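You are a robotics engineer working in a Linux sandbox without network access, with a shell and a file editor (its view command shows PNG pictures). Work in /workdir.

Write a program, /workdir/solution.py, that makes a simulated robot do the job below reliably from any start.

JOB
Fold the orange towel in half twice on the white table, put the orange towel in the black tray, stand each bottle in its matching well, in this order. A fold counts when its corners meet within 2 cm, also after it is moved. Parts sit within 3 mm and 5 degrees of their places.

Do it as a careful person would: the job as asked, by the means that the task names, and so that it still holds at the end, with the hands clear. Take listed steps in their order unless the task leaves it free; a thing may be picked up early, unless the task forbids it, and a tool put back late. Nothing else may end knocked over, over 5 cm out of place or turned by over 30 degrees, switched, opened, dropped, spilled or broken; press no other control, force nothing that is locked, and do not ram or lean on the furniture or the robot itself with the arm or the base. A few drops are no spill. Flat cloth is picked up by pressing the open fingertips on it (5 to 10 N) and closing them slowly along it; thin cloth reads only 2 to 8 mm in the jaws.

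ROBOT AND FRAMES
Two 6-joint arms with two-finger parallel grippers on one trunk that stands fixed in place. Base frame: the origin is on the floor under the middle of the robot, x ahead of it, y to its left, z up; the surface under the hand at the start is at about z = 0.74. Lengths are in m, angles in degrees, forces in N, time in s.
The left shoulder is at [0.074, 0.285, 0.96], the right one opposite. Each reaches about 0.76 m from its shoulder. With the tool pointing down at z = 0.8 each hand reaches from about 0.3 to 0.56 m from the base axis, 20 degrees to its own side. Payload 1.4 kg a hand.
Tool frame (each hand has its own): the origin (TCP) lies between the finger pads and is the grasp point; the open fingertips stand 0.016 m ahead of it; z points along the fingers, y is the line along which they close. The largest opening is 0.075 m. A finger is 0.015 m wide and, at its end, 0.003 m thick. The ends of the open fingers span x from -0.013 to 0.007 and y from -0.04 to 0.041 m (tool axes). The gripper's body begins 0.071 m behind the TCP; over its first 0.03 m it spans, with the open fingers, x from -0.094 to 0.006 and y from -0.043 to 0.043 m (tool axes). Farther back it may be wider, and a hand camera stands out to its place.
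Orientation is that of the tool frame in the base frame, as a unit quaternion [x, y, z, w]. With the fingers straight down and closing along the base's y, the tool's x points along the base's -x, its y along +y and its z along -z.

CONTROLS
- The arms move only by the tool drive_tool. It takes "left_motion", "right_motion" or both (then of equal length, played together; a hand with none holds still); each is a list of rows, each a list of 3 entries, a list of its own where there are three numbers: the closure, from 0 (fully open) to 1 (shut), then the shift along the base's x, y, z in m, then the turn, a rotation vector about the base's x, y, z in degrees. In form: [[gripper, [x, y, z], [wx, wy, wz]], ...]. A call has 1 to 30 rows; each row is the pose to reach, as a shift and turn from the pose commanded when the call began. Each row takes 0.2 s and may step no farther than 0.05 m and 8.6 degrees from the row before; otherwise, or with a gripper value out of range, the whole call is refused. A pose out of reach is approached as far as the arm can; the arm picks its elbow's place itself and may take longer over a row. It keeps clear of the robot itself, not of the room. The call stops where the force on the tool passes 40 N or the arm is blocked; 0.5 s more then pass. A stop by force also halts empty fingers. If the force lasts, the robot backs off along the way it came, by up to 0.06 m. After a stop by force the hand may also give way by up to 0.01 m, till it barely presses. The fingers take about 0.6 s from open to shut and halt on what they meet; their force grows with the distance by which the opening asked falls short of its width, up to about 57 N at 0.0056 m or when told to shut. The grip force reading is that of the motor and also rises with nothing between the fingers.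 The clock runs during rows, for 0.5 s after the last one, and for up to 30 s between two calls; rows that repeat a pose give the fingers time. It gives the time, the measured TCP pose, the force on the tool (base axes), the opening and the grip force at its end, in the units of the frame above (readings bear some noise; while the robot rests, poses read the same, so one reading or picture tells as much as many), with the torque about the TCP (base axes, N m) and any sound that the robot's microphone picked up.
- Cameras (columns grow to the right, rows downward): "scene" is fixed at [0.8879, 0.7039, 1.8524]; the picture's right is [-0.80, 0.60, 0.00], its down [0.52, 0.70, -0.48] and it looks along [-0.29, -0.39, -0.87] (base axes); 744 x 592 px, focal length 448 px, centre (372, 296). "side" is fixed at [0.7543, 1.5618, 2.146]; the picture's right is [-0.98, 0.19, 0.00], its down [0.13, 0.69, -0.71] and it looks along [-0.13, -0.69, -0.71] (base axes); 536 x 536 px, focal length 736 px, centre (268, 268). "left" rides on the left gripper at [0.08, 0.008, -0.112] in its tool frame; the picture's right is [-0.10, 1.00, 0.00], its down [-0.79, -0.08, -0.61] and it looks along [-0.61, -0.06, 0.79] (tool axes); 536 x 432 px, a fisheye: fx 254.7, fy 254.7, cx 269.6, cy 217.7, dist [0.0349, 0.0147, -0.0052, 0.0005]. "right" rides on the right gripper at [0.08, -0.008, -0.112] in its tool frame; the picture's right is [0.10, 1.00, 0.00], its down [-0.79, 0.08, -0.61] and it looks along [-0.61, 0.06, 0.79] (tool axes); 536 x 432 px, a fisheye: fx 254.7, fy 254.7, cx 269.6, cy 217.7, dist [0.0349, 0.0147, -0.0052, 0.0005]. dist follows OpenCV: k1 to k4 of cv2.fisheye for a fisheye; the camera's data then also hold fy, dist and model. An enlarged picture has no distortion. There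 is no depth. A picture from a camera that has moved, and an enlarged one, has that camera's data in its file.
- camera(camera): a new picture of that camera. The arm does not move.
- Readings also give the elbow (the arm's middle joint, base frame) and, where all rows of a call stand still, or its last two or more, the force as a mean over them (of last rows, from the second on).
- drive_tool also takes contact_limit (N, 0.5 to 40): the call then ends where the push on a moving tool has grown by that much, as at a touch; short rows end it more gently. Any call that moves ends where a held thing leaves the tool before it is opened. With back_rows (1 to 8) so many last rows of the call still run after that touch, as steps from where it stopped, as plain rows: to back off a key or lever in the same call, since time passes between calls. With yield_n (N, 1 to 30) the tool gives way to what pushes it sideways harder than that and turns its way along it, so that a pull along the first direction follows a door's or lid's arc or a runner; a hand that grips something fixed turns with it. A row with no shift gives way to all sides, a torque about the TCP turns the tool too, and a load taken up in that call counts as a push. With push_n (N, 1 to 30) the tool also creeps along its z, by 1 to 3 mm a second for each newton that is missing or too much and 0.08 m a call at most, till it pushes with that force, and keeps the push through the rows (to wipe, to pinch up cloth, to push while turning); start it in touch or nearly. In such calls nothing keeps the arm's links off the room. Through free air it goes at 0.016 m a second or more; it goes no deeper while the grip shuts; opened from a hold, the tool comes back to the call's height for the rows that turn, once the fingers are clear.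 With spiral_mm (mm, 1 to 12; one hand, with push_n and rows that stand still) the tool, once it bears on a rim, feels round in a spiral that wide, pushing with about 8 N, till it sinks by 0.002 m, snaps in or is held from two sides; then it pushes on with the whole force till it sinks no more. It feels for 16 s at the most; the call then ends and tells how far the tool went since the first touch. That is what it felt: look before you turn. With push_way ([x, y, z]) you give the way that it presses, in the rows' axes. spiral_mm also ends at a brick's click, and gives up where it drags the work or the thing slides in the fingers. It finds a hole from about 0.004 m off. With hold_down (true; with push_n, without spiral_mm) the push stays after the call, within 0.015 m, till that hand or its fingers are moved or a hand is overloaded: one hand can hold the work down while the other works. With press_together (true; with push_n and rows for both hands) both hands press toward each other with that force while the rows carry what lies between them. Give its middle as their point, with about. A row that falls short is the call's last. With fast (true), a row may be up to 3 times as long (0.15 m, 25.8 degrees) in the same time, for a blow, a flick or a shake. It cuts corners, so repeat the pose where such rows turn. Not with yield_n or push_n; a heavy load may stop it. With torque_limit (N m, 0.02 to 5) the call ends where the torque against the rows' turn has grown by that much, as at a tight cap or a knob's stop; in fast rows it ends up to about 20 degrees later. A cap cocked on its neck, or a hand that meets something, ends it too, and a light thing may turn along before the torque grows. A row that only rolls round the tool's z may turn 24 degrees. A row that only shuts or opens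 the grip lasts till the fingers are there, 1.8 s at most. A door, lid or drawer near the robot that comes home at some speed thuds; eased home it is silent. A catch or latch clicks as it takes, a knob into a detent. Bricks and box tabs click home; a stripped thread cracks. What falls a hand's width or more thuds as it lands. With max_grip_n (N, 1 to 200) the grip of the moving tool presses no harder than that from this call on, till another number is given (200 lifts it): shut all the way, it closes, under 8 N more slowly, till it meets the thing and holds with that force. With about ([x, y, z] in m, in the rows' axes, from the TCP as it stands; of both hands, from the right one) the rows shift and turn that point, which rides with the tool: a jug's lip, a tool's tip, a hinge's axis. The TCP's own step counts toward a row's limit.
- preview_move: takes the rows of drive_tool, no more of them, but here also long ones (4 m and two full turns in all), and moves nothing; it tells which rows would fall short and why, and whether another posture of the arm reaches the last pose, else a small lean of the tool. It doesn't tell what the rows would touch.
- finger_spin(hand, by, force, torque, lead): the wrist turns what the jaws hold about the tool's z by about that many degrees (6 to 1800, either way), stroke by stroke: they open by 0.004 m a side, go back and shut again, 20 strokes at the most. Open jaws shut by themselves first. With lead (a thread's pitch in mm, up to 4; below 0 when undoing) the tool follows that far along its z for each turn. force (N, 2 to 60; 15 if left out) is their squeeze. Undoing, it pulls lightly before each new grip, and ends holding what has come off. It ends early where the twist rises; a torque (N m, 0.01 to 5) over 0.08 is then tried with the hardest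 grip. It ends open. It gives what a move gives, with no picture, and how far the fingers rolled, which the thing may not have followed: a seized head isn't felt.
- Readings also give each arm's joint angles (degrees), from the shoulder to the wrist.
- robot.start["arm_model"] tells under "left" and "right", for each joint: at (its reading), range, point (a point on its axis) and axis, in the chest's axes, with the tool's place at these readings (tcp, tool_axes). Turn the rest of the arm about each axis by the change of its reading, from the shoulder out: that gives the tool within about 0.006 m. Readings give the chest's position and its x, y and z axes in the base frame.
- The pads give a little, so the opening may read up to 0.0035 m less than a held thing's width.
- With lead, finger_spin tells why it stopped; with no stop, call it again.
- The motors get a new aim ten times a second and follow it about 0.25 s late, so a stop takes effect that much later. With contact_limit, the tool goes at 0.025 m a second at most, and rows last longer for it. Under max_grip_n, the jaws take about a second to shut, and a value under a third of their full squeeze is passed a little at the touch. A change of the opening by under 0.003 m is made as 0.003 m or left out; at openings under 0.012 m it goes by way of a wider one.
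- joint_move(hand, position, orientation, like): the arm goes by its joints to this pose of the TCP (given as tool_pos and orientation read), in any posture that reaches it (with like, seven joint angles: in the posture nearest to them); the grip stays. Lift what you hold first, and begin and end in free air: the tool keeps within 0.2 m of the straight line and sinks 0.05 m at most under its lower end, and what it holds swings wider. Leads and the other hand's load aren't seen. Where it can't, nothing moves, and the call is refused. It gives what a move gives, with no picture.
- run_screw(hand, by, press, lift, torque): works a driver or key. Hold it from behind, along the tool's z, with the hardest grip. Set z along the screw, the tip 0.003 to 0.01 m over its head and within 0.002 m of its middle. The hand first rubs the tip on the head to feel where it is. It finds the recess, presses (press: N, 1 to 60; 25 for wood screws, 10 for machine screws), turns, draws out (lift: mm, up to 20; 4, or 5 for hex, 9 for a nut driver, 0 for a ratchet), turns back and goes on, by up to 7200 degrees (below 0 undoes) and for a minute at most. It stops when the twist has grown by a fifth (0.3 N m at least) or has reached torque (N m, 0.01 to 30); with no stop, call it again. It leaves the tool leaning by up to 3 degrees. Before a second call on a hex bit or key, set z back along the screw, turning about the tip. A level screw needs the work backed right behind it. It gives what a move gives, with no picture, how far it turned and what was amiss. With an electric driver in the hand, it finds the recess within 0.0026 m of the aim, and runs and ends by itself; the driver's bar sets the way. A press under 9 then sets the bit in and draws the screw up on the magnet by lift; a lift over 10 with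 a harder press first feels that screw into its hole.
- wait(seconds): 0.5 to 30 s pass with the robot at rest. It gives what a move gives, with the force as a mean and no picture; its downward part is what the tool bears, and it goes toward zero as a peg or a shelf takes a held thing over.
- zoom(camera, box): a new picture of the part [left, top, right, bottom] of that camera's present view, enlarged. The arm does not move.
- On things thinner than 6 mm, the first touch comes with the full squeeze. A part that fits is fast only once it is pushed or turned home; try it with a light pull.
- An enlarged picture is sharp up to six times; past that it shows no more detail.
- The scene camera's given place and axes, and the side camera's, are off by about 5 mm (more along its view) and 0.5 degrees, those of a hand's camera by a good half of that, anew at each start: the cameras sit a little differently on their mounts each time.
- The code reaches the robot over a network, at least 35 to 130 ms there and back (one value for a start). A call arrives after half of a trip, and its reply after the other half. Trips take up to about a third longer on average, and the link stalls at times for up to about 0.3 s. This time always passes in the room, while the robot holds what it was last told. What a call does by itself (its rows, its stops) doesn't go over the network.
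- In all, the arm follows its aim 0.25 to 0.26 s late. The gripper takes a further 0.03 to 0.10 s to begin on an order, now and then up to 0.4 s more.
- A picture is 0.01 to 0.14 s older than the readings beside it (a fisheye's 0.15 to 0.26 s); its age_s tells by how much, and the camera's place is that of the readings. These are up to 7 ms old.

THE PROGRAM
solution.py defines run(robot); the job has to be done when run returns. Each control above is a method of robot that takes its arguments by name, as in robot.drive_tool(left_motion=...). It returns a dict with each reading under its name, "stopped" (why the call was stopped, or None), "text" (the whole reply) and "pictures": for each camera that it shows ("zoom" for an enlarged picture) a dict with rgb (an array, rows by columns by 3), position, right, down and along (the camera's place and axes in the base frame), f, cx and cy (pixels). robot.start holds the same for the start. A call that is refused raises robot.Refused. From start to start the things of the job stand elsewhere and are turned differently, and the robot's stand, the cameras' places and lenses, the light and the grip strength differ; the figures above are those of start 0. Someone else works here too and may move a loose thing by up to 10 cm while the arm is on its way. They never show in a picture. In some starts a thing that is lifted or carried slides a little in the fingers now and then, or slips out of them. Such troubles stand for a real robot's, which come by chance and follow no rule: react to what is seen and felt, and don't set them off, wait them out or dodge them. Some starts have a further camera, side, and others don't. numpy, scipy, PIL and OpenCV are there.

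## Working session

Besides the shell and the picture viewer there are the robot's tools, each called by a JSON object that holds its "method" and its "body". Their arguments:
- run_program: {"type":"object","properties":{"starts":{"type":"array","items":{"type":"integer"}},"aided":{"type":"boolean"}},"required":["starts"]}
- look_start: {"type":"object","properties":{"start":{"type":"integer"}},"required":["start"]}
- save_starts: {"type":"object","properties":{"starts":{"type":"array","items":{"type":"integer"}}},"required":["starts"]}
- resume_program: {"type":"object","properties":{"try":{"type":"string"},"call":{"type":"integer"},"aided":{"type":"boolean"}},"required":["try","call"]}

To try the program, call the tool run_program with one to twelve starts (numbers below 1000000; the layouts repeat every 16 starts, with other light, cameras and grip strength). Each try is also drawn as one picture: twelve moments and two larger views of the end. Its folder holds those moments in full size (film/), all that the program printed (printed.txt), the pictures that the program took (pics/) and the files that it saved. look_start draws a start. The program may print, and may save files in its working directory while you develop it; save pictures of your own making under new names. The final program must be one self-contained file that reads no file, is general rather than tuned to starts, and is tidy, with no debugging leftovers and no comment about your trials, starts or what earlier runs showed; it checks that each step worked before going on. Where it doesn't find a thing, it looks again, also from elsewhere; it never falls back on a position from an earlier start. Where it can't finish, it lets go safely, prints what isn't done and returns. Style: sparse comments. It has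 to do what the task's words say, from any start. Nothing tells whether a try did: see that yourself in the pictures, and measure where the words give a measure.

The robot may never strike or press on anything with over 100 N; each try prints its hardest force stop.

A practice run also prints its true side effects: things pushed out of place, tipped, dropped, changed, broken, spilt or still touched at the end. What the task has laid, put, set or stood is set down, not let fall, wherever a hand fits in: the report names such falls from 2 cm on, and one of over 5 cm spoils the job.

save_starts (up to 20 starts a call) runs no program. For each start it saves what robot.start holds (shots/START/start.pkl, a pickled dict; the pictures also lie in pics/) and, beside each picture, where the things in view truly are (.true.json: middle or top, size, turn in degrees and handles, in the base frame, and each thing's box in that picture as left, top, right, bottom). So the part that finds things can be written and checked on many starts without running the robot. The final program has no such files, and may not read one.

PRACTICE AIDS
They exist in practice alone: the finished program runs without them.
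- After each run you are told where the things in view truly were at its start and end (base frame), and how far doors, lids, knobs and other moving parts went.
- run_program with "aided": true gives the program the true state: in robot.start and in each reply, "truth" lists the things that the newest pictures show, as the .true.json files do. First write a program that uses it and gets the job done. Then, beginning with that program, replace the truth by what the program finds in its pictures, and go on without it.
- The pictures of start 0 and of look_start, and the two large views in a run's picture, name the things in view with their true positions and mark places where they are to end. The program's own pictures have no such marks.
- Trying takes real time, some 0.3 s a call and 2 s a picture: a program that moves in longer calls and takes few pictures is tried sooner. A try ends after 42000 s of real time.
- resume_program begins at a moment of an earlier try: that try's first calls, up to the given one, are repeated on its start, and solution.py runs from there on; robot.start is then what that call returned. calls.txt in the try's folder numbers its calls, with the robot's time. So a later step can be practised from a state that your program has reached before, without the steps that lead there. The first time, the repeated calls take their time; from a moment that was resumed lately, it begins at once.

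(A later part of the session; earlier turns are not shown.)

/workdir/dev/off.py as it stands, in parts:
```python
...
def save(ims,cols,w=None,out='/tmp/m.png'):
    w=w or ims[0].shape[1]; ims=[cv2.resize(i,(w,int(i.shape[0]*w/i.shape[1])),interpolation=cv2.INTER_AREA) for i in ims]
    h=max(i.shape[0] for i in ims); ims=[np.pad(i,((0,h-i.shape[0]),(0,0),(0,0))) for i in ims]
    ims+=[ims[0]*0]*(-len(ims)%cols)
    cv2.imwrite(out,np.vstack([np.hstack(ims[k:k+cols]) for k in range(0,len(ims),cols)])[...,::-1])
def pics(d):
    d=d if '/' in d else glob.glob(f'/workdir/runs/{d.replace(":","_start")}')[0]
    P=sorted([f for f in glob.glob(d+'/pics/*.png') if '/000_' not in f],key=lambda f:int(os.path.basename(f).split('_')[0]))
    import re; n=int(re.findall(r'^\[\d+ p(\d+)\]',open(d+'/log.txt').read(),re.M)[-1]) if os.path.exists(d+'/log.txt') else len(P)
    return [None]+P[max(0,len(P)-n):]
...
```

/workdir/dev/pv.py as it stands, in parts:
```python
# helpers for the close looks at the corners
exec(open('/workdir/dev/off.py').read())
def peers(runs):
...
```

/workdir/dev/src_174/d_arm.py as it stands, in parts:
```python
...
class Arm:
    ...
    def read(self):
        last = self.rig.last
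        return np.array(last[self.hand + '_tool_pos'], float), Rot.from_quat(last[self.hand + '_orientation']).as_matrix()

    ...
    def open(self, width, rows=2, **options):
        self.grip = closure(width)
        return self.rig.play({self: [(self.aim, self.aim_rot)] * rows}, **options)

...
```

View /tmp/m.png

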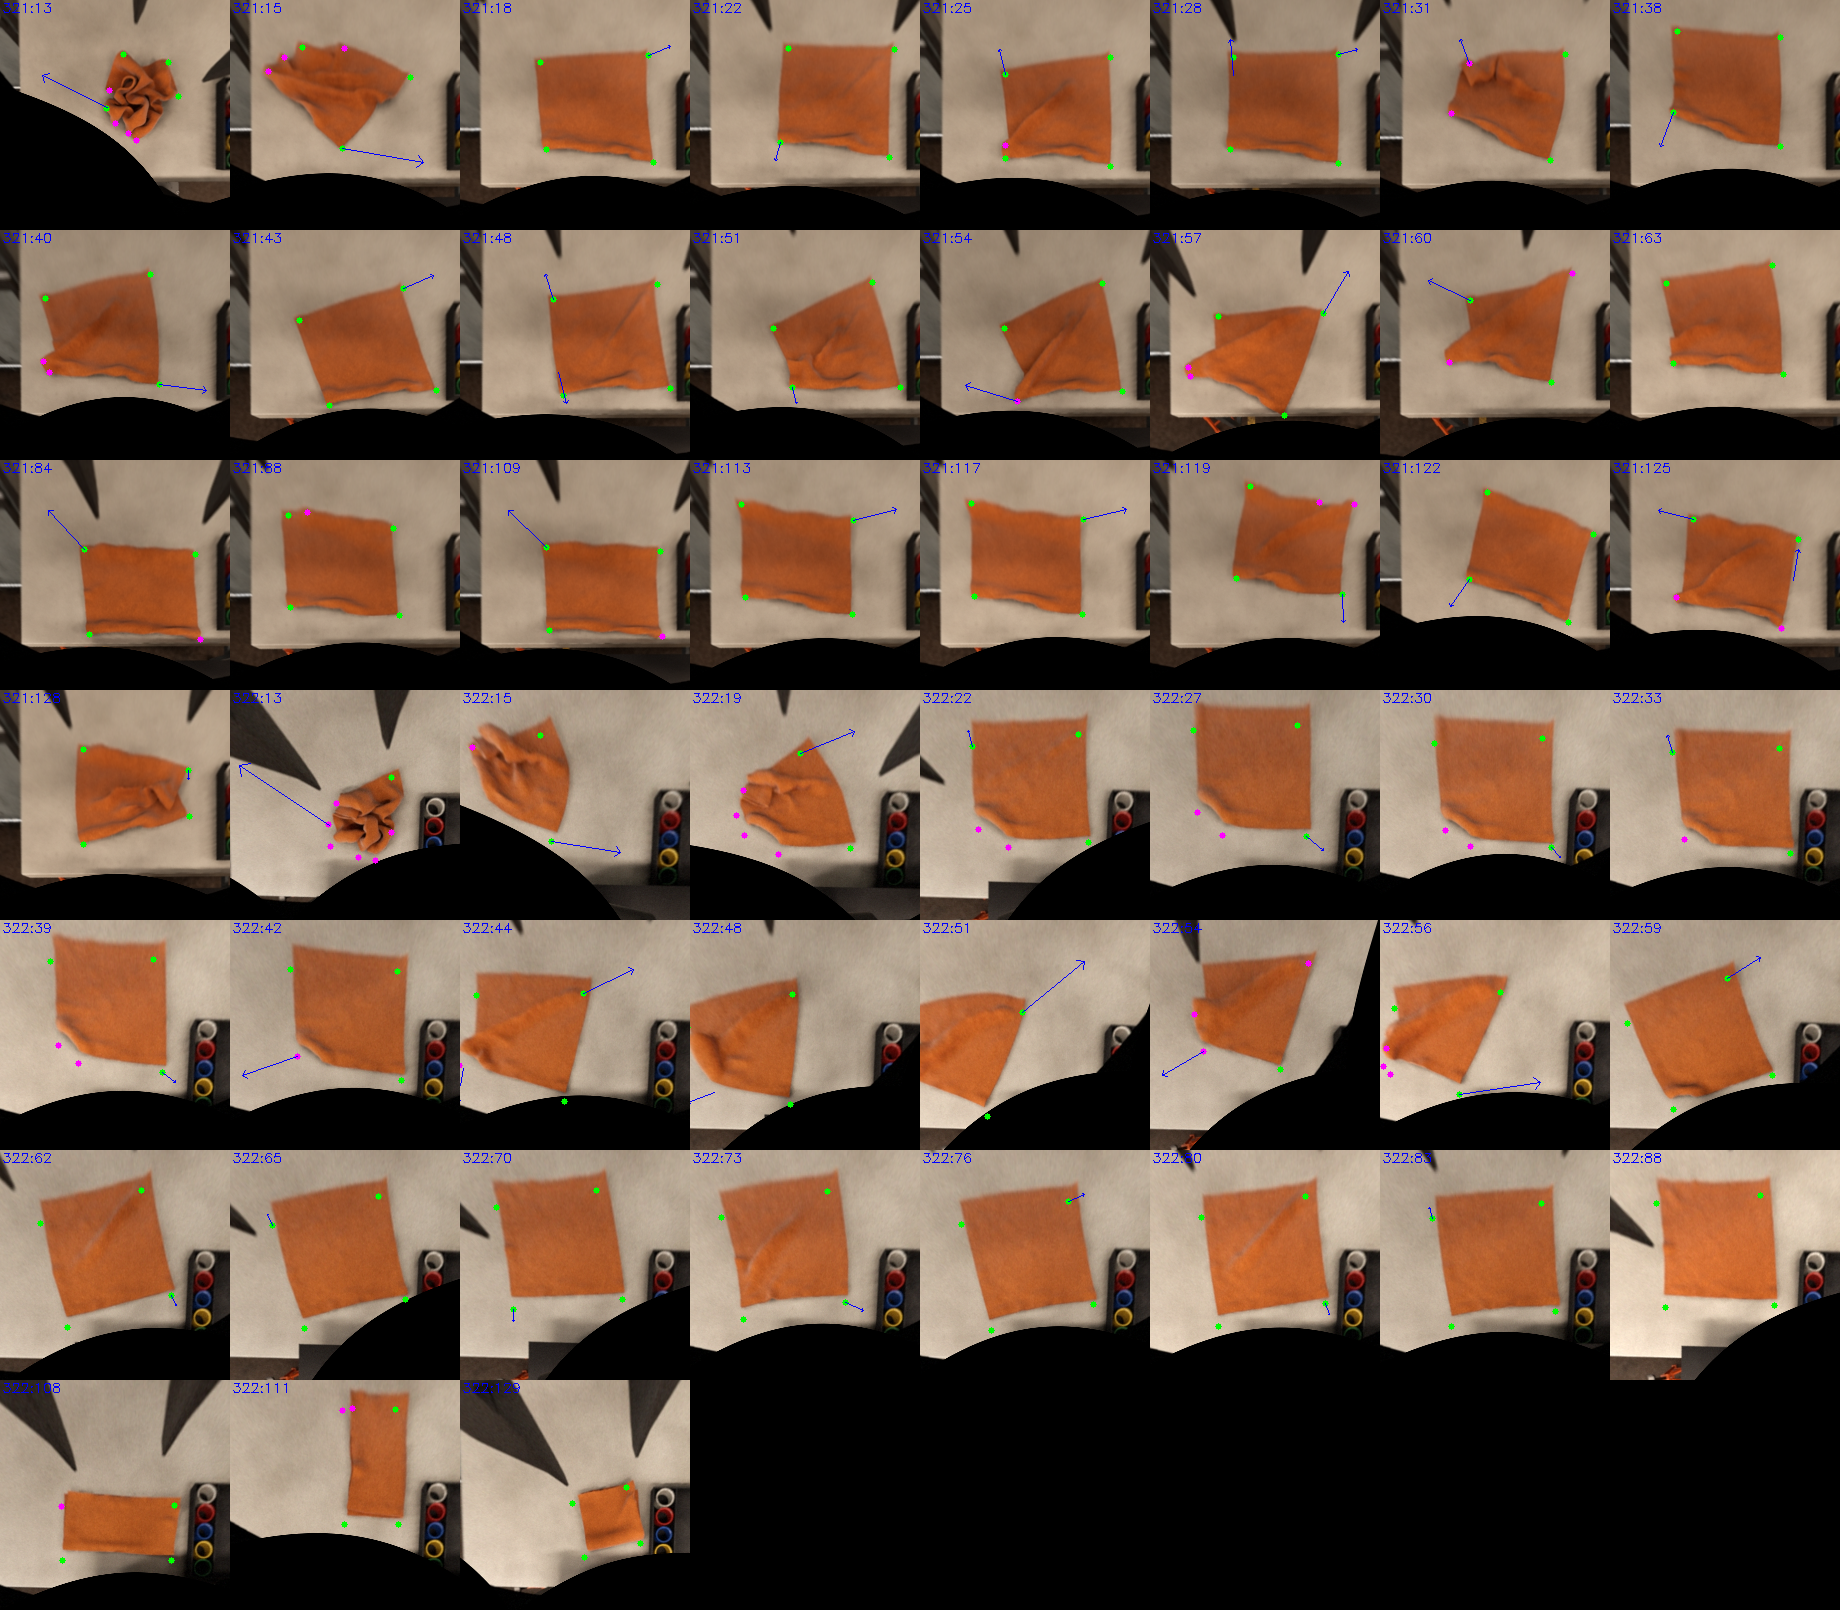

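```bash
cd /workdir; sed -n '/337 p63\] stage fold1/,/420 p84/p' runs/177_start321/log.txt | grep -v raw | cut -c1-200; echo; grep -E '\] (shape|pull|stage|setback)' runs/177_start322/log.txt | cut -c1-130 | sed -n '7,56p'
```

```text
[337 p63] stage fold1 False
[342 p64] hover right [4.9 7.1]
[346 p65] touch right floor 0.7482 miss [  3.2 -13.9] False (-0.7000 -0.9000 5.3000)
[351 p66] touch right floor 0.7484 miss [-0.1332 -0.8185] False (-0.5000 0.7000 4.0000)
[353 p66] shut right [ 8.7 11.1  7.3] (1.1000 -0.3000 4.0000)
[354 p66] held right 0.0041
[358 p67] hover left [-15.5   0.8]
[362 p68] touch left floor 0.7429 miss [-1.7  5.9] False (-2.2000 -1.3000 5.8000)
[367 p69] touch left floor 0.7429 miss [-1.1  1.6] False (-1.0000 -0.6000 6.0000)
[369 p69] shut left [11.4 -0.4  2.8] (-3.6000 -3.7000 8.7000)
[370 p69] held left 0.0082
[370 p69] insets (0.0279 0.0216) 0.3650 84.2906 (32.4716 -0.5683)
[371 p70] snap (698 206 748) (-304 -31 21) (652 561 744) (-243 -50 18)
[376 p71] snap (446 139 773) (14 -41 310) (496 483 845) (-30 -65 245)
[376 p71] hands ([ 464.4  108.  1091. ] [ 465.9  407.2 1090.8])
[378 p72] snap (417 137 748) (-118 -44 209) (314 476 743) (-13 -61 210)
[381 p73] lower right [0.436  0.0741] (([0.4193 0.1359] 1.0000))
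[383 p74] lower left [0.436  0.4311] ()
[386 p75] snap (480 139 772) (-19 -43 308) (482 485 841) (-19 -64 244)
[386 p75] hands ([ 464.9  105.1 1088.3] [ 461.5  410.  1089.3])
[388 p76] snap (406 130 748) (-107 -37 210) (320 474 744) (-17 -60 206)
[391 p77] lower right [0.436  0.0741] (([0.4076 0.1276] 1.0000))
[393 p78] lower left [0.436  0.4311] ()
[396 p79] snap (478 133 777) (-18 -37 309) (475 480 838) (-10 -62 246)
[396 p79] hands ([ 464.2  105.8 1093.3] [ 462.4  407.3 1088.7])
[398 p80] snap (404 130 748) (-106 -39 210) (320 473 744) (-20 -58 205)
[401 p81] lower right [0.436  0.0741] (([0.4052 0.1282] 1.0000))
[403 p82] lower left [0.436  0.4311] ()
[403 p82] setback the towel did not lie down straight
[414 p82] stage fold_across
[420 p84] shape 0.7754 0.0000 (((307 441) (251 95) (459 132) (551 471)) 0.7700)

[78 p19] pull 0.0000 FR [0.6269 0.3762] 1.0000 [0.697 0.201]
[96 p22] shape 0.9037 0.0000 (((417 468) (342 182) (690 207) (661 552)) 0.9200)
[96 p22] pull 0.0000 FL [0.6495 0.5626] 0.9571 [0.7001 0.5764]
[124 p27] shape 0.9193 0.0000 (((453 501) (363 219) (719 237) (715 587)) 0.9500)
[124 p27] pull 0.0000 NR [0.3603 0.2283] 1.0000 [0.315 0.173]
[142 p30] shape 0.9113 0.0000 (((416 461) (324 174) (670 191) (674 547)) 0.9300)
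[142 p30] pull 0.0000 NR [0.3241 0.1801] 0.9751 [0.2939 0.1494]
[160 p33] shape 0.8810 0.0000 (((393 435) (307 146) (649 169) (649 526)) 0.9200)
[160 p33] pull 0.0000 FL [0.6295 0.5307] 1.0000 [0.6856 0.546 ]
[191 p39] shape 0.8857 0.0000 (((454 481) (343 201) (700 219) (713 558)) 0.9000)
[191 p39] pull 0.0000 NR [0.3408 0.21  ] 1.0000 [0.3089 0.167 ]
[209 p42] shape 0.8860 0.0000 (((426 458) (316 173) (663 179) (689 528)) 0.9100)
[209 p42] pull 0.0000 NL [0.3913 0.5135] 0.0000 [0.33  0.691]
[224 p44] shape 0.8298 0.0000 (((389 654) (254 392) (598 319) (607 672)) 0.8400)
[224 p44] pull 0.0000 FR [0.5936 0.3339] 1.0000 [0.672 0.173]
[224 p44] pull 0.0000 untuck [0.3542 0.7215] 0.0000 [0.2432 0.7405]
[245 p48] shape 0.7318 0.0000 (((369 643) (244 400) (598 384) (501 729)) 0.7400)
[245 p48] pull 0.0000 freed [0.2756 0.6521] 0.0000 [0.2432 0.7405]
[263 p51] shape 0.6996 0.0000 (((352 719) (210 508) (542 385) (502 736)) 0.6900)
[263 p51] pull 0.0000 FR [0.5352 0.401 ] 1.0000 [0.697 0.201]
[281 p54] shape 0.6763 0.0294 (((486 553) (353 300) (687 202) (642 548)) 0.6900)
[281 p54] pull 0.0000 NL [0.4073 0.5599] 0.0000 [0.33  0.691]
[297 p56] shape 0.6394 0.0000 (((402 673) (279 470) (599 330) (564 680)) 0.6400)
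[297 p56] pull 0.0000 NR [0.2717 0.4758] 0.8294 [0.31  0.216]
[315 p59] shape 0.9295 0.0000 (((268 520) (329 198) (645 333) (514 665)) 0.9500)
[315 p59] pull 0.0000 FR [0.6449 0.3529] 1.0000 [0.7113 0.2484]
[333 p62] shape 0.9529 0.0000 (((271 510) (364 170) (701 257) (612 592)) 0.9800)
[333 p62] pull 0.0000 NR [0.3645 0.1801] 1.0000 [0.3316 0.1639]
[351 p65] shape 0.9505 0.0000 (((265 490) (348 158) (682 237) (607 588)) 0.9800)
[351 p65] pull 0.0000 FL [0.5898 0.5944] 1.0000 [0.6228 0.6103]
[379 p70] shape 0.9214 0.0000 (((328 558) (353 203) (702 275) (662 612)) 0.9400)
[379 p70] pull 0.0000 NL [0.318  0.5594] 1.0000 [0.2814 0.5594]
[397 p73] shape 0.9407 0.0000 (((297 559) (345 225) (699 271) (631 623)) 0.9600)
[397 p73] pull 0.0000 NR [0.3424 0.2326] 1.0000 [0.315 0.173]
[415 p76] shape 0.9448 0.0000 (((262 502) (333 164) (667 238) (610 592)) 0.9700)
[415 p76] pull 0.0000 FR [0.6646 0.2552] 1.0000 [0.6888 0.201 ]
[438 p80] shape 0.9632 0.0000 (((275 510) (339 159) (683 213) (631 556)) 0.9800)
[438 p80] pull 0.0000 NR [0.3381 0.1675] 1.0000 [0.3038 0.1549]
[456 p83] shape 0.9634 0.0000 (((274 500) (313 159) (659 194) (629 551)) 0.9800)
[456 p83] pull 0.0000 FL [0.6108 0.5622] 1.0000 [0.6456 0.5736]
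[484 p88] shape 0.9315 0.0000 (((337 555) (333 197) (687 234) (678 575)) 0.9600)
[484 p88] stage fold1 True
[556 p106] stage fold_along
[562 p108] shape 0.5054 0.0000 (((441 511) (424 166) (422 175) (440 528)) 0.5100)
[574 p111] shape 0.5047 0.0000 (((389 362) (724 357) (715 355) (374 361)) 0.5000)
[575 p112] stage take2
[633 p127] stage stow
[639 p129] shape 0.2712 0.0000 (((447 350) (442 348) (433 343) (440 357)) 0.2700)
```

```bash
cd /workdir && python3 - <<'E'
exec(open('/workdir/dev/off.py').read())
P=pics('177:321')
ims=[cv2.imread(P[i])[...,::-1] for i in range(68,83)]
for i,im in enumerate(ims):
    ims[i]=cv2.putText(np.ascontiguousarray(cv2.resize(im,(360,290))),str(68+i),(3,15),0,.6,(0,0,255),2)
save(ims,5)
E
```

```text
(no output)
```

View /tmp/m.png

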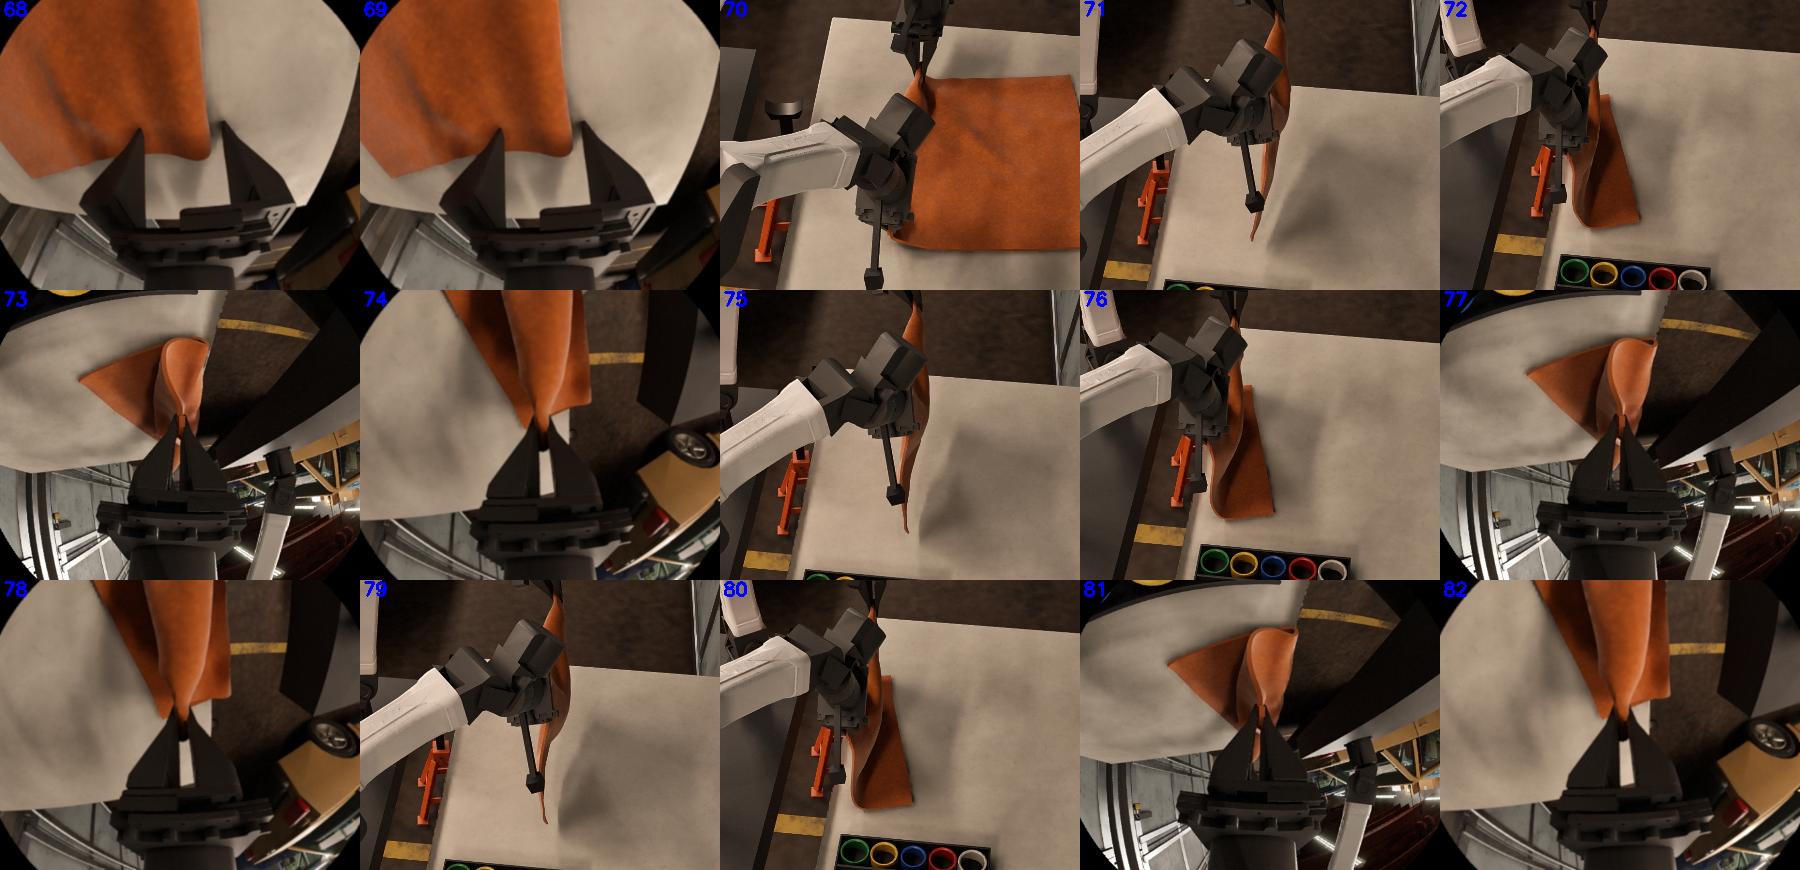

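```bash
cd /workdir && for r in 145 146 147 151 159 172 173; do for d in runs/${r}_start*; do echo -n "$r:${d#*start}:"; grep -E '\] (shape|pull|stage fold1|patience)' $d/log.txt | awk '$3=="patience"{printf "[P%s]",$4} $3=="shape"&&!f{printf " %d", $4*100} $3=="pull"{if ($5=="hoist") printf "H"; else if ($5=="untuck") printf "U"} $3=="stage"{printf " FOLD-%s",$5; f=1}'; echo; done; done | awk 'NF>8 || /False/'; for d in runs/174*; do echo -n "$(tail -1 $d/calls.txt | cut -d' ' -f1) "; done
```

```text
145:161: 31 61 64 69 62 83 79 81 84 81 79U 66 67 65 66 78 86 82U 74 75 70 84 84 88 FOLD-
145:162: 29 56 60 91 91 90 88 85U 57 56 58 63 70 79 84 78 79 84 94 92 93 FOLD-
145:164: 33 60 75 78 84U 65 65 57 65 92 92 88 FOLD-
145:169: 31 63 81 86 90 89 90 FOLD-
146:173: 29 51 61 78 85U 62 62 58 59 90 86 83 92U 93 87 90 88 93U 81 81 86 87 88 90 89 93 FOLD-
146:176: 33 67 74 81 83 92 91 FOLD-
146:177: 31 63 71 66 87 85 90U 81 89 92 93 FOLD-
146:178: 29 57 57 90 91 89 88 86 87 85U 53 53 47 59 54 56 86 95 92 95 FOLD-
146:184: 37 62 73 80 78 87U 69 67 68 74 95 94 94 FOLD-
146:186: 35 35 35 51 47 85 88 93 86 91 91 FOLD-
147:182: 33 76 83 76 91 93 FOLD-HHHUHUH FOLD-HHHHHHHHHHH FOLD-HHHHHHHHH FOLD-
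147:185: 32 58 82 90 90 89 91 FOLD-HHHHHHHHHUUU FOLD-
147:189: 29 43 43 44 48 51 81 80 81 90U 80 82 91 90 FOLD-
147:193: 31 61 72 70 88 83 86 82U 68 69 66 68 82 96 FOLD-
147:194: 29 61 73 94 94 91 92 64 95 95 FOLD-HHHHUHHUUU FOLD-HHHHHHHHUUUUUUU FOLD-HHHHHUHHH
147:200: 37 62 72 92 87 94 FOLD-HHHHHUUHHHU FOLD-
147:202: 35 35 35 52 50 89 90 79 95 FOLD-
151:193: 31 63 71 68 86 78U 71 76 68 81 81 84 79 78 82U 72 73 72 68 93 90 91 94 FOLD-
151:201: 32 69 84 87 78U 81 91 92 FOLD-HHHHH
151:210: 30 62 68 85 92 92 87U 56 57 57 57 89 94 96 FOLD-HHHH
151:216: 37 62 74 80 79 88U 73 70 70 71 94 95 93 FOLD-
159:225: 31 60 66 70 85 85 88U 75 81 88 96 FOLD-
159:226: 29 58 85 93 90 94U 80 84 97 FOLD-
159:232: 37 59 74 81 78 88U 69 67 67 72 93 94 94 91 90 93 93 FOLD-
159:233: 32 64 75 88 92 90 87U 56 56 55 57 59 53 60 55 58 81 81 93 92 89 90 94 94 92 92 FOLD-
159:234: 35 36 36 54 50 93 92 FOLD-
172:241: 31 61 70 71 85 82 88 87 81U 53 53 56 55 51 51 54 54 51 56 54H 34 33 33 32 35 54 58 58 57 59H 41 38 46 50
172:242: 29 56 58 89 89 89 89 87 87 88 88 80U 60 57 83 94 95 94 93 90 96 FOLD-
172:248: 37 61 70 85 96 91 94 FOLD-
172:251: 31 58 85 90 90 90 71 62 95 FOLD-
172:253: 29 52 69 87 86 80 89 93 FOLD-
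173:260:[P10] 33 58 73 64 78 88 89 94 88 89 94 94 94 92 FOLD-True
173:265:[P0] 32 65 87 94 FOLD-False
173:266:[P0] 35 35 35 55 49 92 88 92 92 FOLD-True
173:269:[P0] 29 51 57 71 86 65 56 67 63 70 83 78 75U 69 73 74 70 87 88 88U 74 74 82 90 83 FOLD-False
24 575 592 453 485 576 670 459 500 443 422 488 
```

```bash
cd /workdir && cat src/d_arm.py; sed -n '140,200p' dev/dbg2.py; ls dev/s_*; cat dev/s_h1.py
```

```text
class Kinematics:
    """Closed-form reach of one arm, with lengths taken from the arm model."""

    def __init__(self, model, chest):
        p, axes = np.array(model['point']), np.array(model['axis'])
        self.base, self.height = p[0][:2] + chest[:2], p[1][2] + chest[2]
        self.offset = dist(p[1][:2], p[0][:2])
        self.upper, self.fore = dist(p[3], p[1]), dist(p[4], p[3])
        self.kink = model['at'][3] - math.degrees(math.acos(unit(p[3] - p[1]) @ unit(p[4] - p[3])))
        centre = p[6] + axes[6] * ((p[5] - p[6]) @ axes[6])
        self.wrist = dist(centre, p[4])
        self.centre = np.array(model['tool_axes']) @ (centre - np.array(model['tcp']))

    def angles(self, pos, rot):
        """The six joints' angles for a pose, in radians, and how far the arm could still stretch."""
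        w = pos + rot @ self.centre
        slew = math.atan2(w[1] - self.base[1], w[0] - self.base[0])
        c, s = math.cos(slew), math.sin(slew)
        x, y, z = (np.array([[c, s, 0], [-s, c, 0], [0, 0, 1]]) @ rot).T
        pitch = math.atan2(z[0], z[2]) % (2 * math.pi)
        out = math.hypot(w[0] - self.base[0], w[1] - self.base[1]) - self.offset - self.wrist * math.sin(pitch)
        up = w[2] - self.height - self.wrist * math.cos(pitch)
        span = math.hypot(out, up)
        bend = math.acos(max(-1, min(1, (span ** 2 - self.upper ** 2 - self.fore ** 2) / (2 * self.upper * self.fore))))
        shoulder = math.atan2(out, up) - math.atan2(self.fore * math.sin(bend), self.upper + self.fore * math.cos(bend))
        roll = -math.atan2(*(v[0] * math.cos(pitch) - v[2] * math.sin(pitch) for v in (y, x)))
        side = -math.atan2(z[1], math.hypot(z[0], z[2]))
        return np.array([slew, shoulder, bend, pitch - shoulder - bend, side, roll]), self.upper + self.fore - span

    def pose(self, angles):
        links, slopes = np.array([self.upper, self.fore, self.wrist]), np.cumsum(angles[1:4])
        slew = cv2.Rodrigues(UP * angles[0])[0]
        rot = slew
        for axis in ([0, slopes[2], 0.0], [angles[4], 0, 0.0], [0.0, 0, angles[5]]):
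            rot = rot @ cv2.Rodrigues(np.array(axis))[0]
        w = slew @ [self.offset + links @ np.sin(slopes), 0, self.height + links @ np.cos(slopes)]
        return w + [*self.base, 0] - rot @ self.centre, rot

    def offset_pose(self, pos, rot, offsets):
        """The pose that results when the joints stand off by so much."""
        angles = self.angles(pos, rot)[0]
        moved, turned = self.pose(angles + offsets)
        return pos + moved - self.pose(angles)[0], turned

    def margin(self, pos, rot, offsets, most_roll):
        """Room left to the nearest limit, in degrees or, for the stretch, millimetres."""
        angles, stretch = self.angles(pos, rot)
        slew, shoulder, bend, wrist, side, roll = np.degrees(angles - offsets)
        return min(1000 * stretch, 170 - bend - self.kink, 88 - abs(wrist - self.kink), 88 - abs(side), most_roll - abs(roll),
                   118 - shoulder, shoulder + 60, 120 - abs(slew))


def between(a, b, t):
    """A pose between two; the hand turns about the vertical the way that faces away from the robot."""
    first, last = (Rot.from_matrix(pose[1] @ DOWN_POSE).as_euler('YXZ') for pose in (a, b))
    if angle(a[1], b[1]) < 60:
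        rot = Rot.from_rotvec(Rot.from_matrix(b[1] @ a[1].T).as_rotvec() * t).as_matrix() @ a[1]
    else:
        rot = Rot.from_euler('YXZ', first + (last - first) * t).as_matrix() @ DOWN_POSE
    return a[0] + (b[0] - a[0]) * t, rot


class Arm:
    """One arm: keeps the commanded pose, turns paths into rows and looks through the hand's camera."""

    def __init__(self, rig, hand):
        self.rig, self.hand = rig, hand
        start = rig.robot.start
        self.kin = Kinematics(start['arm_model'][hand], np.array(start['chest position']))
        self.white, self.floor = balance(start['pictures'][hand]['rgb']), TABLE
        self.offsets, self.mount, self.calibrated = np.zeros(6), np.zeros(3), 0.8
        self.aim, self.aim_rot, self.grip = self.pos, self.rot, closure(self.width)

    def true(self, pos, rot, sign=1):
        """A pose as read with the joints' offsets taken out or, with sign -1, the other way round."""
        return self.kin.offset_pose(pos, rot, sign * self.offsets)

    def correct(self, offsets):
        aim = self.true(self.aim, self.aim_rot, -1)
        self.offsets = offsets
        self.aim, self.aim_rot = self.true(*aim)

    def margin(self, pos, rot, most_roll=124):
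        return self.kin.margin(pos, rot, self.offsets, most_roll)

    @property
    def read(self):
        last = self.rig.last
        return np.array(last[self.hand + '_tool_pos'], float), Rot.from_quat(last[self.hand + '_orientation']).as_matrix()

    @property
    def pos(self):
        return self.true(*self.read)[0]

    @property
    def rot(self):
        return self.true(*self.read)[1]

    @property
    def width(self):
        return float(self.rig.last[self.hand + '_width'])

    @property
    def force(self):
        return np.array(self.rig.last[self.hand + '_contact_force'], float)

    @property
    def tips(self):
        return self.pos + self.rot @ TIPS

    @property
    def lowest(self):
        return self.tips[2] - np.abs(self.rot[2, :2]) @ [TIP_HALF, self.width / 2]

    def radial(self, point):
        return heading(point[:2] - self.kin.base)

    def eased(self, point, rot, need=16, about=TIPS):
        """The pose that puts a point of the tool here, leaned and rolled no more than the reach asks for."""
        best = (-1e9, None)
        for deg in sorted(range(-30, 80, 2), key=abs):
            lean = leaning(self.radial(point), deg) @ rot
            roll = math.degrees(self.kin.angles(point - lean @ about, lean)[0][5] - self.offsets[5])
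            lean = lean @ turn(UP, np.clip(roll, -116, 116) - roll)
            pos = point - lean @ about
            best = max(best, (self.margin(pos, lean, 134) - 0.02 * abs(deg), (pos, lean)), key=lambda b: b[0])
            if best[0] > need:
                break
        return best[1]

    def steps(self, path, step=0.04, count=None):
        """Poses one row apart along a path of (position, rotation)."""
        poses, a = [], (self.aim, self.aim_rot)
        for b in path:
            n = count or max(1, math.ceil(dist(a[0], b[0]) / step - 1e-6), math.ceil(angle(a[1], b[1]) / 7.4))
            while True:
                leg = [between(a, b, i / n) for i in range(n + 1)]
                if max(angle(u[1], v[1]) for u, v in zip(leg, leg[1:])) <= 7.5:
                    break
                n += 1
            poses, a = poses + leg[1:], b
        return poses

    def rows(self, poses):
        """The rows for these poses; the grip may be a list of closures, of which the last one stays."""
        origin, turned = self.true(self.aim, self.aim_rot, -1)
        grips = np.concatenate([np.atleast_1d(self.grip), np.full(len(poses), np.ravel(self.grip)[-1])])
        self.grip = float(grips[-1])
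        return [[float(grip), (pos - origin).tolist(), Rot.from_matrix(rot @ turned.T).as_rotvec(degrees=True).tolist()]
                for grip, (pos, rot) in zip(grips, (self.true(*pose, -1) for pose in poses))]

    def follow(self, path, step=0.04, **options):
        return self.rig.play({self: self.steps(path, step)}, **options)

    def shift(self, by, step=0.02, **options):
        return self.follow([(self.aim + by, self.aim_rot)], step, **options)

    def nudge(self, by, turned=np.eye(3), rise=0.02):
        """Corrects the pose by coming at it anew from above and from one side, so that the joints' friction always acts alike."""
        aim, rot = self.aim + by, turned @ self.aim_rot
        out = at(aim[:2] - self.kin.base, 0)
        aside = 0.01 * (np.cross(UP, out) - out)
        return self.follow([(aim + UP * rise + aside, rot), (aim + UP * rise * 0.6, rot), (aim, rot)], 0.012)

    def travel(self, pos, rot, width=None):
        """Goes to a pose by way of a height that is clear of all things."""
        if width is not None:
            self.grip = closure(width)
        a, b = (self.aim, self.aim_rot), (pos, rot)
        if dist(a[0][:2], b[0][:2]) > 0.03 or angle(a[1], b[1]) > 25:
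            corners = [a] + [(at(p, max(p[2], TABLE + 0.17 + 0.06 * abs(r[2, 0]))), r) for p, r in (a, b)] + [b]
        else:
            corners = [a, b]
        path = []
        for u, v in zip(corners, corners[1:]):
            n = math.ceil(max(dist(u[0], v[0]) / 0.04, angle(u[1], v[1]) / 6.5) - 1e-3)
            path += [self.eased(*between(u, v, (i + 1) / n), 10, np.zeros(3)) for i in range(n)]
        return self.follow(path[:-1] + [b], 0.044)

    def open(self, width, rows=2, **options):
        self.grip = closure(width)
        return self.rig.play({self: [(self.aim, self.aim_rot)] * rows}, **options)

    def shut_along(self, poses, lead, **options):
        """Shuts the fingers evenly along these poses, some rows ahead of the last; it goes on where shifting cloth has ended the call."""
        grips = np.minimum(np.linspace(self.grip, 1 + (1 - self.grip) * lead / (len(poses) - lead), len(poses) + 1)[1:], 1)
        for _ in range(3):
            self.grip = grips
            shut = self.follow(poses, **options)
            if 'left the tool' not in self.rig.last['text']:
                break
            done = np.searchsorted(grips, closure(self.width) - 0.04)
            poses, grips = poses[done:done + 1] * 3 + poses[done:], np.concatenate([[closure(self.width)] * 3, grips[done:]])
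        return shut or self.open(0, 5)

    def look(self):
        self.rig.wait()
        pic = self.rig.robot.camera(camera=self.hand)['pictures'][self.hand]
        view, (pos, rot) = View(pic, self.white), self.read
        view.pos, view.rot = self.pos + self.rot @ ((view.pos - pos) @ rot + self.mount), self.rot @ rot.T @ view.rot
        if self.width > MAX_OPEN - 0.002 and self.calibrated < 0.92:
            self.calibrate(view)
        hide_hand(view, self.pos, self.rot, self.width)
        hide_plate(view)
        return view

    @staticmethod
    def coverage(points, pos, rot):
        """The share of these points that the camera sees past the fingers from a pose."""
        rays = unit((points - pos) @ rot - CAMERA)
        ahead = np.degrees(np.arctan2(-rays[:, 0], rays[:, 2]))
        return (ramp(ahead, -10, -4) * ramp(ahead, np.where(np.abs(rays[:, 1]) < 0.17, 48, 32), 26) * (np.abs(rays[:, 1]) < 0.7)).mean()

    def overlook(self, points):
        """Looks at these points from where the camera best takes them in."""
        middle, best = points.mean(0), (-1e9, None)
        for back, z, tilt, spin in itertools.product(np.arange(-0.06, 0.31, 0.03), np.arange(0.93, 1.14, 0.025),
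                                                     range(0, 46, 5), (0, -30, 30)):
            out = self.radial(middle)
            pos, rot = at(middle[:2] - back * way(out), z), leaning(out, tilt) @ tool_rot(out + spin)
            if pos[0] < 0.2 or self.margin(pos, rot) < 12:
                continue
            eye = pos + rot @ CAMERA - middle
            slant = math.degrees(math.acos(unit(eye)[2]))
            score = self.coverage(points, pos, rot) - 0.003 * slant - 0.2 * np.linalg.norm(eye) - 0.0003 * abs(spin)
            best = max(best, (score, (pos, rot)), key=lambda b: b[0])
        self.travel(*best[1], MAX_OPEN)
        return self.look()

    def peer(self, point):
        """Looks straight down on a point from close by."""
        self.travel(*self.eased(at(point, TABLE + 0.21), tool_rot(self.radial(point) - 90, -15), about=CAMERA), MAX_OPEN)
        return self.look()

    def vantages(self, points, count):
        """Poses that all have these points in view and differ as much as they can."""
        draws, poses = np.random.default_rng(0).uniform(-1, 1, (3000, 6)), []
        for x, y, z, spin, ahead, aside in draws:
            pos = at(points.mean(0)[:2] + [0.17 * x - 0.05, 0.28 * y], 1.01 + 0.08 * z)
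            out = self.radial(pos)
            rot = leaning(out, 20 + 25 * ahead) @ leaning(out + 90, 25 * aside) @ tool_rot(out + 70 * spin)
            if pos[0] > 0.23 and self.margin(pos, rot) > 14:
                poses.append((self.coverage(points, pos, rot), pos, rot))
        poses = [pose[1:] for pose in sorted(poses, key=lambda pose: -pose[0])[:40]]
        angles = np.array([self.kin.angles(*pose)[0] for pose in poses]) * [1, 1, 1, 1, 1, 0.3]
        chosen = [0]
        while len(chosen) < count:
            chosen.append(np.linalg.norm(angles[:, None] - angles[chosen], axis=-1).min(1).argmax())
        return [poses[i] for i in chosen]

    def calibrate(self, view):
        """Measures how the camera sits on its mount from the outline of the open fingers."""
        corners = np.array([[-0.0179, 0.0228], [0.0029, 0.0043], [0.0026, 0.0014], [-0.0067, 0.0013], [-0.032, 0.0062]])
        edge = np.concatenate([np.linspace(a, b, 4, endpoint=False) for a, b in zip(corners, corners[1:])])
        edge, pos, rot = at(edge + [0, MAX_OPEN / 2], 0.0185), self.pos, self.rot
        x, found = view.fit(lambda x: [(pos + (e + x) @ rot.T, 1) for e in (edge[::-1], edge * [1, -1, 1])], [0.004, 0.004, 0.005])
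        if found > self.calibrated:
            self.mount, self.calibrated = self.mount - x, found
            view.pos = view.pos - rot @ x
            LOG('mount', self.hand, 1000 * self.mount, found)

    def park(self):
        side = math.copysign(1, self.kin.base[1])
        self.travel(*self.eased(np.array([0.28, 0.42 * side, 0.98]), tool_rot(20 * side)), MAX_OPEN)


class Rig:
    """Both arms and the latest readings."""

    def __init__(self, robot):
        self.robot, self.last = robot, robot.start
        self.left, self.right = Arm(self, 'left'), Arm(self, 'right')

    def play(self, plans, **options):
        """Runs poses on one or both arms; tells whether they got there."""
        n = max(len(poses) for poses in plans.values())
        for i in range(0, n, 30):
            parts = {arm: (poses + poses[-1:] * n)[i:min(n, i + 30)] for arm, poses in plans.items()}
            self.last = self.robot.drive_tool(**options, **{arm.hand + '_motion': arm.rows(poses) for arm, poses in parts.items()})
            arrived, short = not self.last['stopped'], 'out of reach' in self.last['text']
            for arm, poses in parts.items():
                arm.aim, arm.aim_rot = poses[-1]
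                astray = dist(arm.pos, arm.aim) > (0.012 if short else 0.045) or angle(arm.rot, arm.aim_rot) > (3 if short else 12)
                LOG('call', arm, astray)
                if astray or self.last['stopped']:
                    arm.aim, arm.aim_rot, arrived = arm.pos, arm.rot, False
            if not arrived:
                return False
        return True

    def together(self, paths, step=0.03, **options):
        """Moves both arms through paths of equally many legs, leg by leg in step."""
        plans, start = {arm: [] for arm in paths}, {arm: (arm.aim, arm.aim_rot) for arm in paths}
        for legs in zip(*paths.values()):
            n = max(len(arm.steps([leg], step)) for arm, leg in zip(paths, legs))
            for arm, leg in zip(paths, legs):
                plans[arm] += arm.steps([leg], count=n)
                arm.aim, arm.aim_rot = leg
        for arm in paths:
            arm.aim, arm.aim_rot = start[arm]
        return self.play(plans, **options)

    def wait(self):
        self.last = self.robot.wait(seconds=0.5)


                    if t['name'] == 'black tray' and 'centre' in t:
                        if dist(t['centre'], _state.setdefault('tray', t['centre'])) > 0.0015:
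                            LOG('traymoved', 1000 * (np.array(t['centre']) - _state['tray']))
                            _state['tray'] = t['centre']
                    if t['name'] == 'orange towel' and 'own_corners' in t:
                        _state['corners'] = np.array(t['own_corners'])
                        _state['towel'] = (1000 * _state['corners'][:, :2]).round().astype(int).tolist(), t['lies_open']
            return r
        return call


def start_no():
    return int(os.getcwd().split('start')[-1].split('_')[0])


def resumed(robot):
    rig = Rig(robot)
    arms, tray = pickle.load(open(f'/workdir/dev/starts/{start_no()}_cal.pkl', 'rb'))
    for arm in (rig.left, rig.right):
        arm.offsets, arm.mount = arms[arm.hand]
        arm.aim, arm.aim_rot = arm.pos, arm.rot
    t = Tray(tray['middle'], 0)
    vars(t).update(tray)
    return rig, t


_run = run


def run(robot):
    try:
        globals().get('stage', _run)(Proxy(robot))
        LOG('end', _state['t'])
    except Exception:
        LOG('crash', traceback.format_exc())


def cached(robot):
    if robot.start['time'] < 0.1 and not os.path.exists(f'/workdir/dev/starts/{start_no()}_cal.pkl'):
        rig = Rig(robot)
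        return rig, true_arms(rig)
    rig, tray = resumed(robot)
    if robot.start['time'] < 0.1:
        rig.left.park()
        rig.right.park()
    return rig, tray


def keep_view(name, views, **more):
    pickle.dump(dict(views=[(v.pos, v.rot, v.f, v.c, v.k, v.rgb.astype(np.float16), v.clear) for v in views], corners=_state.get('corners'), **more), open(f'{name}_{_state["pic"]}.pkl', 'wb'))
dev/s_b2.py
dev/s_bite.py
dev/s_bot.py
dev/s_d2.py
dev/s_d3.py
dev/s_d4.py
dev/s_dr.py
dev/s_f1.py
dev/s_f2.py
dev/s_f3.py
dev/s_f4.py
dev/s_fa.py
dev/s_fb.py
dev/s_fl.py
dev/s_fl0.py
dev/s_g2.py
dev/s_h1.py
dev/s_hang.py
dev/s_hg.py
dev/s_in.py
dev/s_ir.py
dev/s_jam.py
dev/s_kin.py
dev/s_l1.py
dev/s_level.py
dev/s_n1.py
dev/s_np.py
dev/s_pl.py
dev/s_rep.py
dev/s_rot.py
dev/s_rub.py
dev/s_sc.py
dev/s_sk.py
dev/s_sp.py
dev/s_sq.py
dev/s_st.py
dev/s_tb.py
dev/s_tw.py
dev/s_tw2.py
dev/s_tw3.py
dev/s_uf.py
dev/s_un.py
dev/s_ut.py
dev/s_v2.py
dev/s_var.py
dev/s_vw.py


def stage(robot):
    rig, tray = resumed(robot)
    job = TowelJob(rig, tray)
    job.middle = np.array([max(job.brink + 0.15, 0.41) - SIDE / 4, job.low[1] + 0.08])
    job.folds = 2
    LOG('stage', 'stow')
    place = np.array([max(job.brink + 0.025, 0.33), job.low[1] - 0.015]) + SIDE / 4
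    for _ in range(3):
        shape, box = job.measure()
        LOG('order')
        across = heading(box[1] - box[0])
        if abs(across - 90) < 8 and dist(box.mean(0), place) < 0.02:
            break
        job.slide(rig.left, box.mean(0), lambda t: place + 0.006 * unit(place - box.mean(0)), (90 - across) * 1.2)
    rig.left.park()
    arm, bite, bank = rig.right, 0.024, 22
    edge = Corner(shape.nearest(box[:2].mean(0)), way(across + 90), 0.0, 180.0)
    rot = grip_rot(arm, edge.tip - bite * edge.out, across, (0,), leaning(across - 90, bank), 0)
    start = scoop(arm, edge, -bite * edge.out, rot, MAX_OPEN, edge_near, ROLLED + 0.003)[1]
    tilt = math.degrees(math.asin(arm.rot[:2, 2] @ way(across)))
    LOG('tilt', tilt)

    def legs(*L, step=0.02):
        carry(rig, {arm: [arm.eased(at(xy, arm.floor + z), leaning(0, bank) @ tool_rot(90, tilt)) for xy, z, bank in L]}, step)
        LOG('hands', 1000 * arm.tips, round(math.degrees(math.asin(arm.rot[0, 2]))))
        LOG('snap', rig, at(arm.tips[:2] + [0.04, 0], 0.74 + L[-1][1] / 2), 0.16)

    bay = tray.place(0, BAY)[:2]
    X = lambda dx: bay + [dx, 0]
    legs((start + [0.02, 0], 0.07, 22))
    legs((start + [0.06, 0], 0.15, 20), (start + [0.08, 0], 0.225, 20))
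    legs((X(0.085), 0.225, 20), step=0.03)
    legs((X(0.085), 0.19, 20), (X(0.065), 0.16, 20), (X(0.02), 0.115, 20))
    legs((X(-0.035), 0.06, 20), (X(-0.07), 0.02, 20), (X(-0.075), 0.008, 20))
    arm.grip = np.linspace(1, closure(0.05), 6)
    rig.play({arm: [(arm.aim, arm.aim_rot)] * 7}, max_grip_n=200)
    LOG('snap', rig, tray.place(-0.02, BAY), 0.14)
    arm.follow([(arm.aim + [dx, 0, dz], arm.aim_rot) for dx, dz in ((-0.01, 0.012), (-0.015, 0.06), (0, 0.15))], 0.015)
    job.settle()
```

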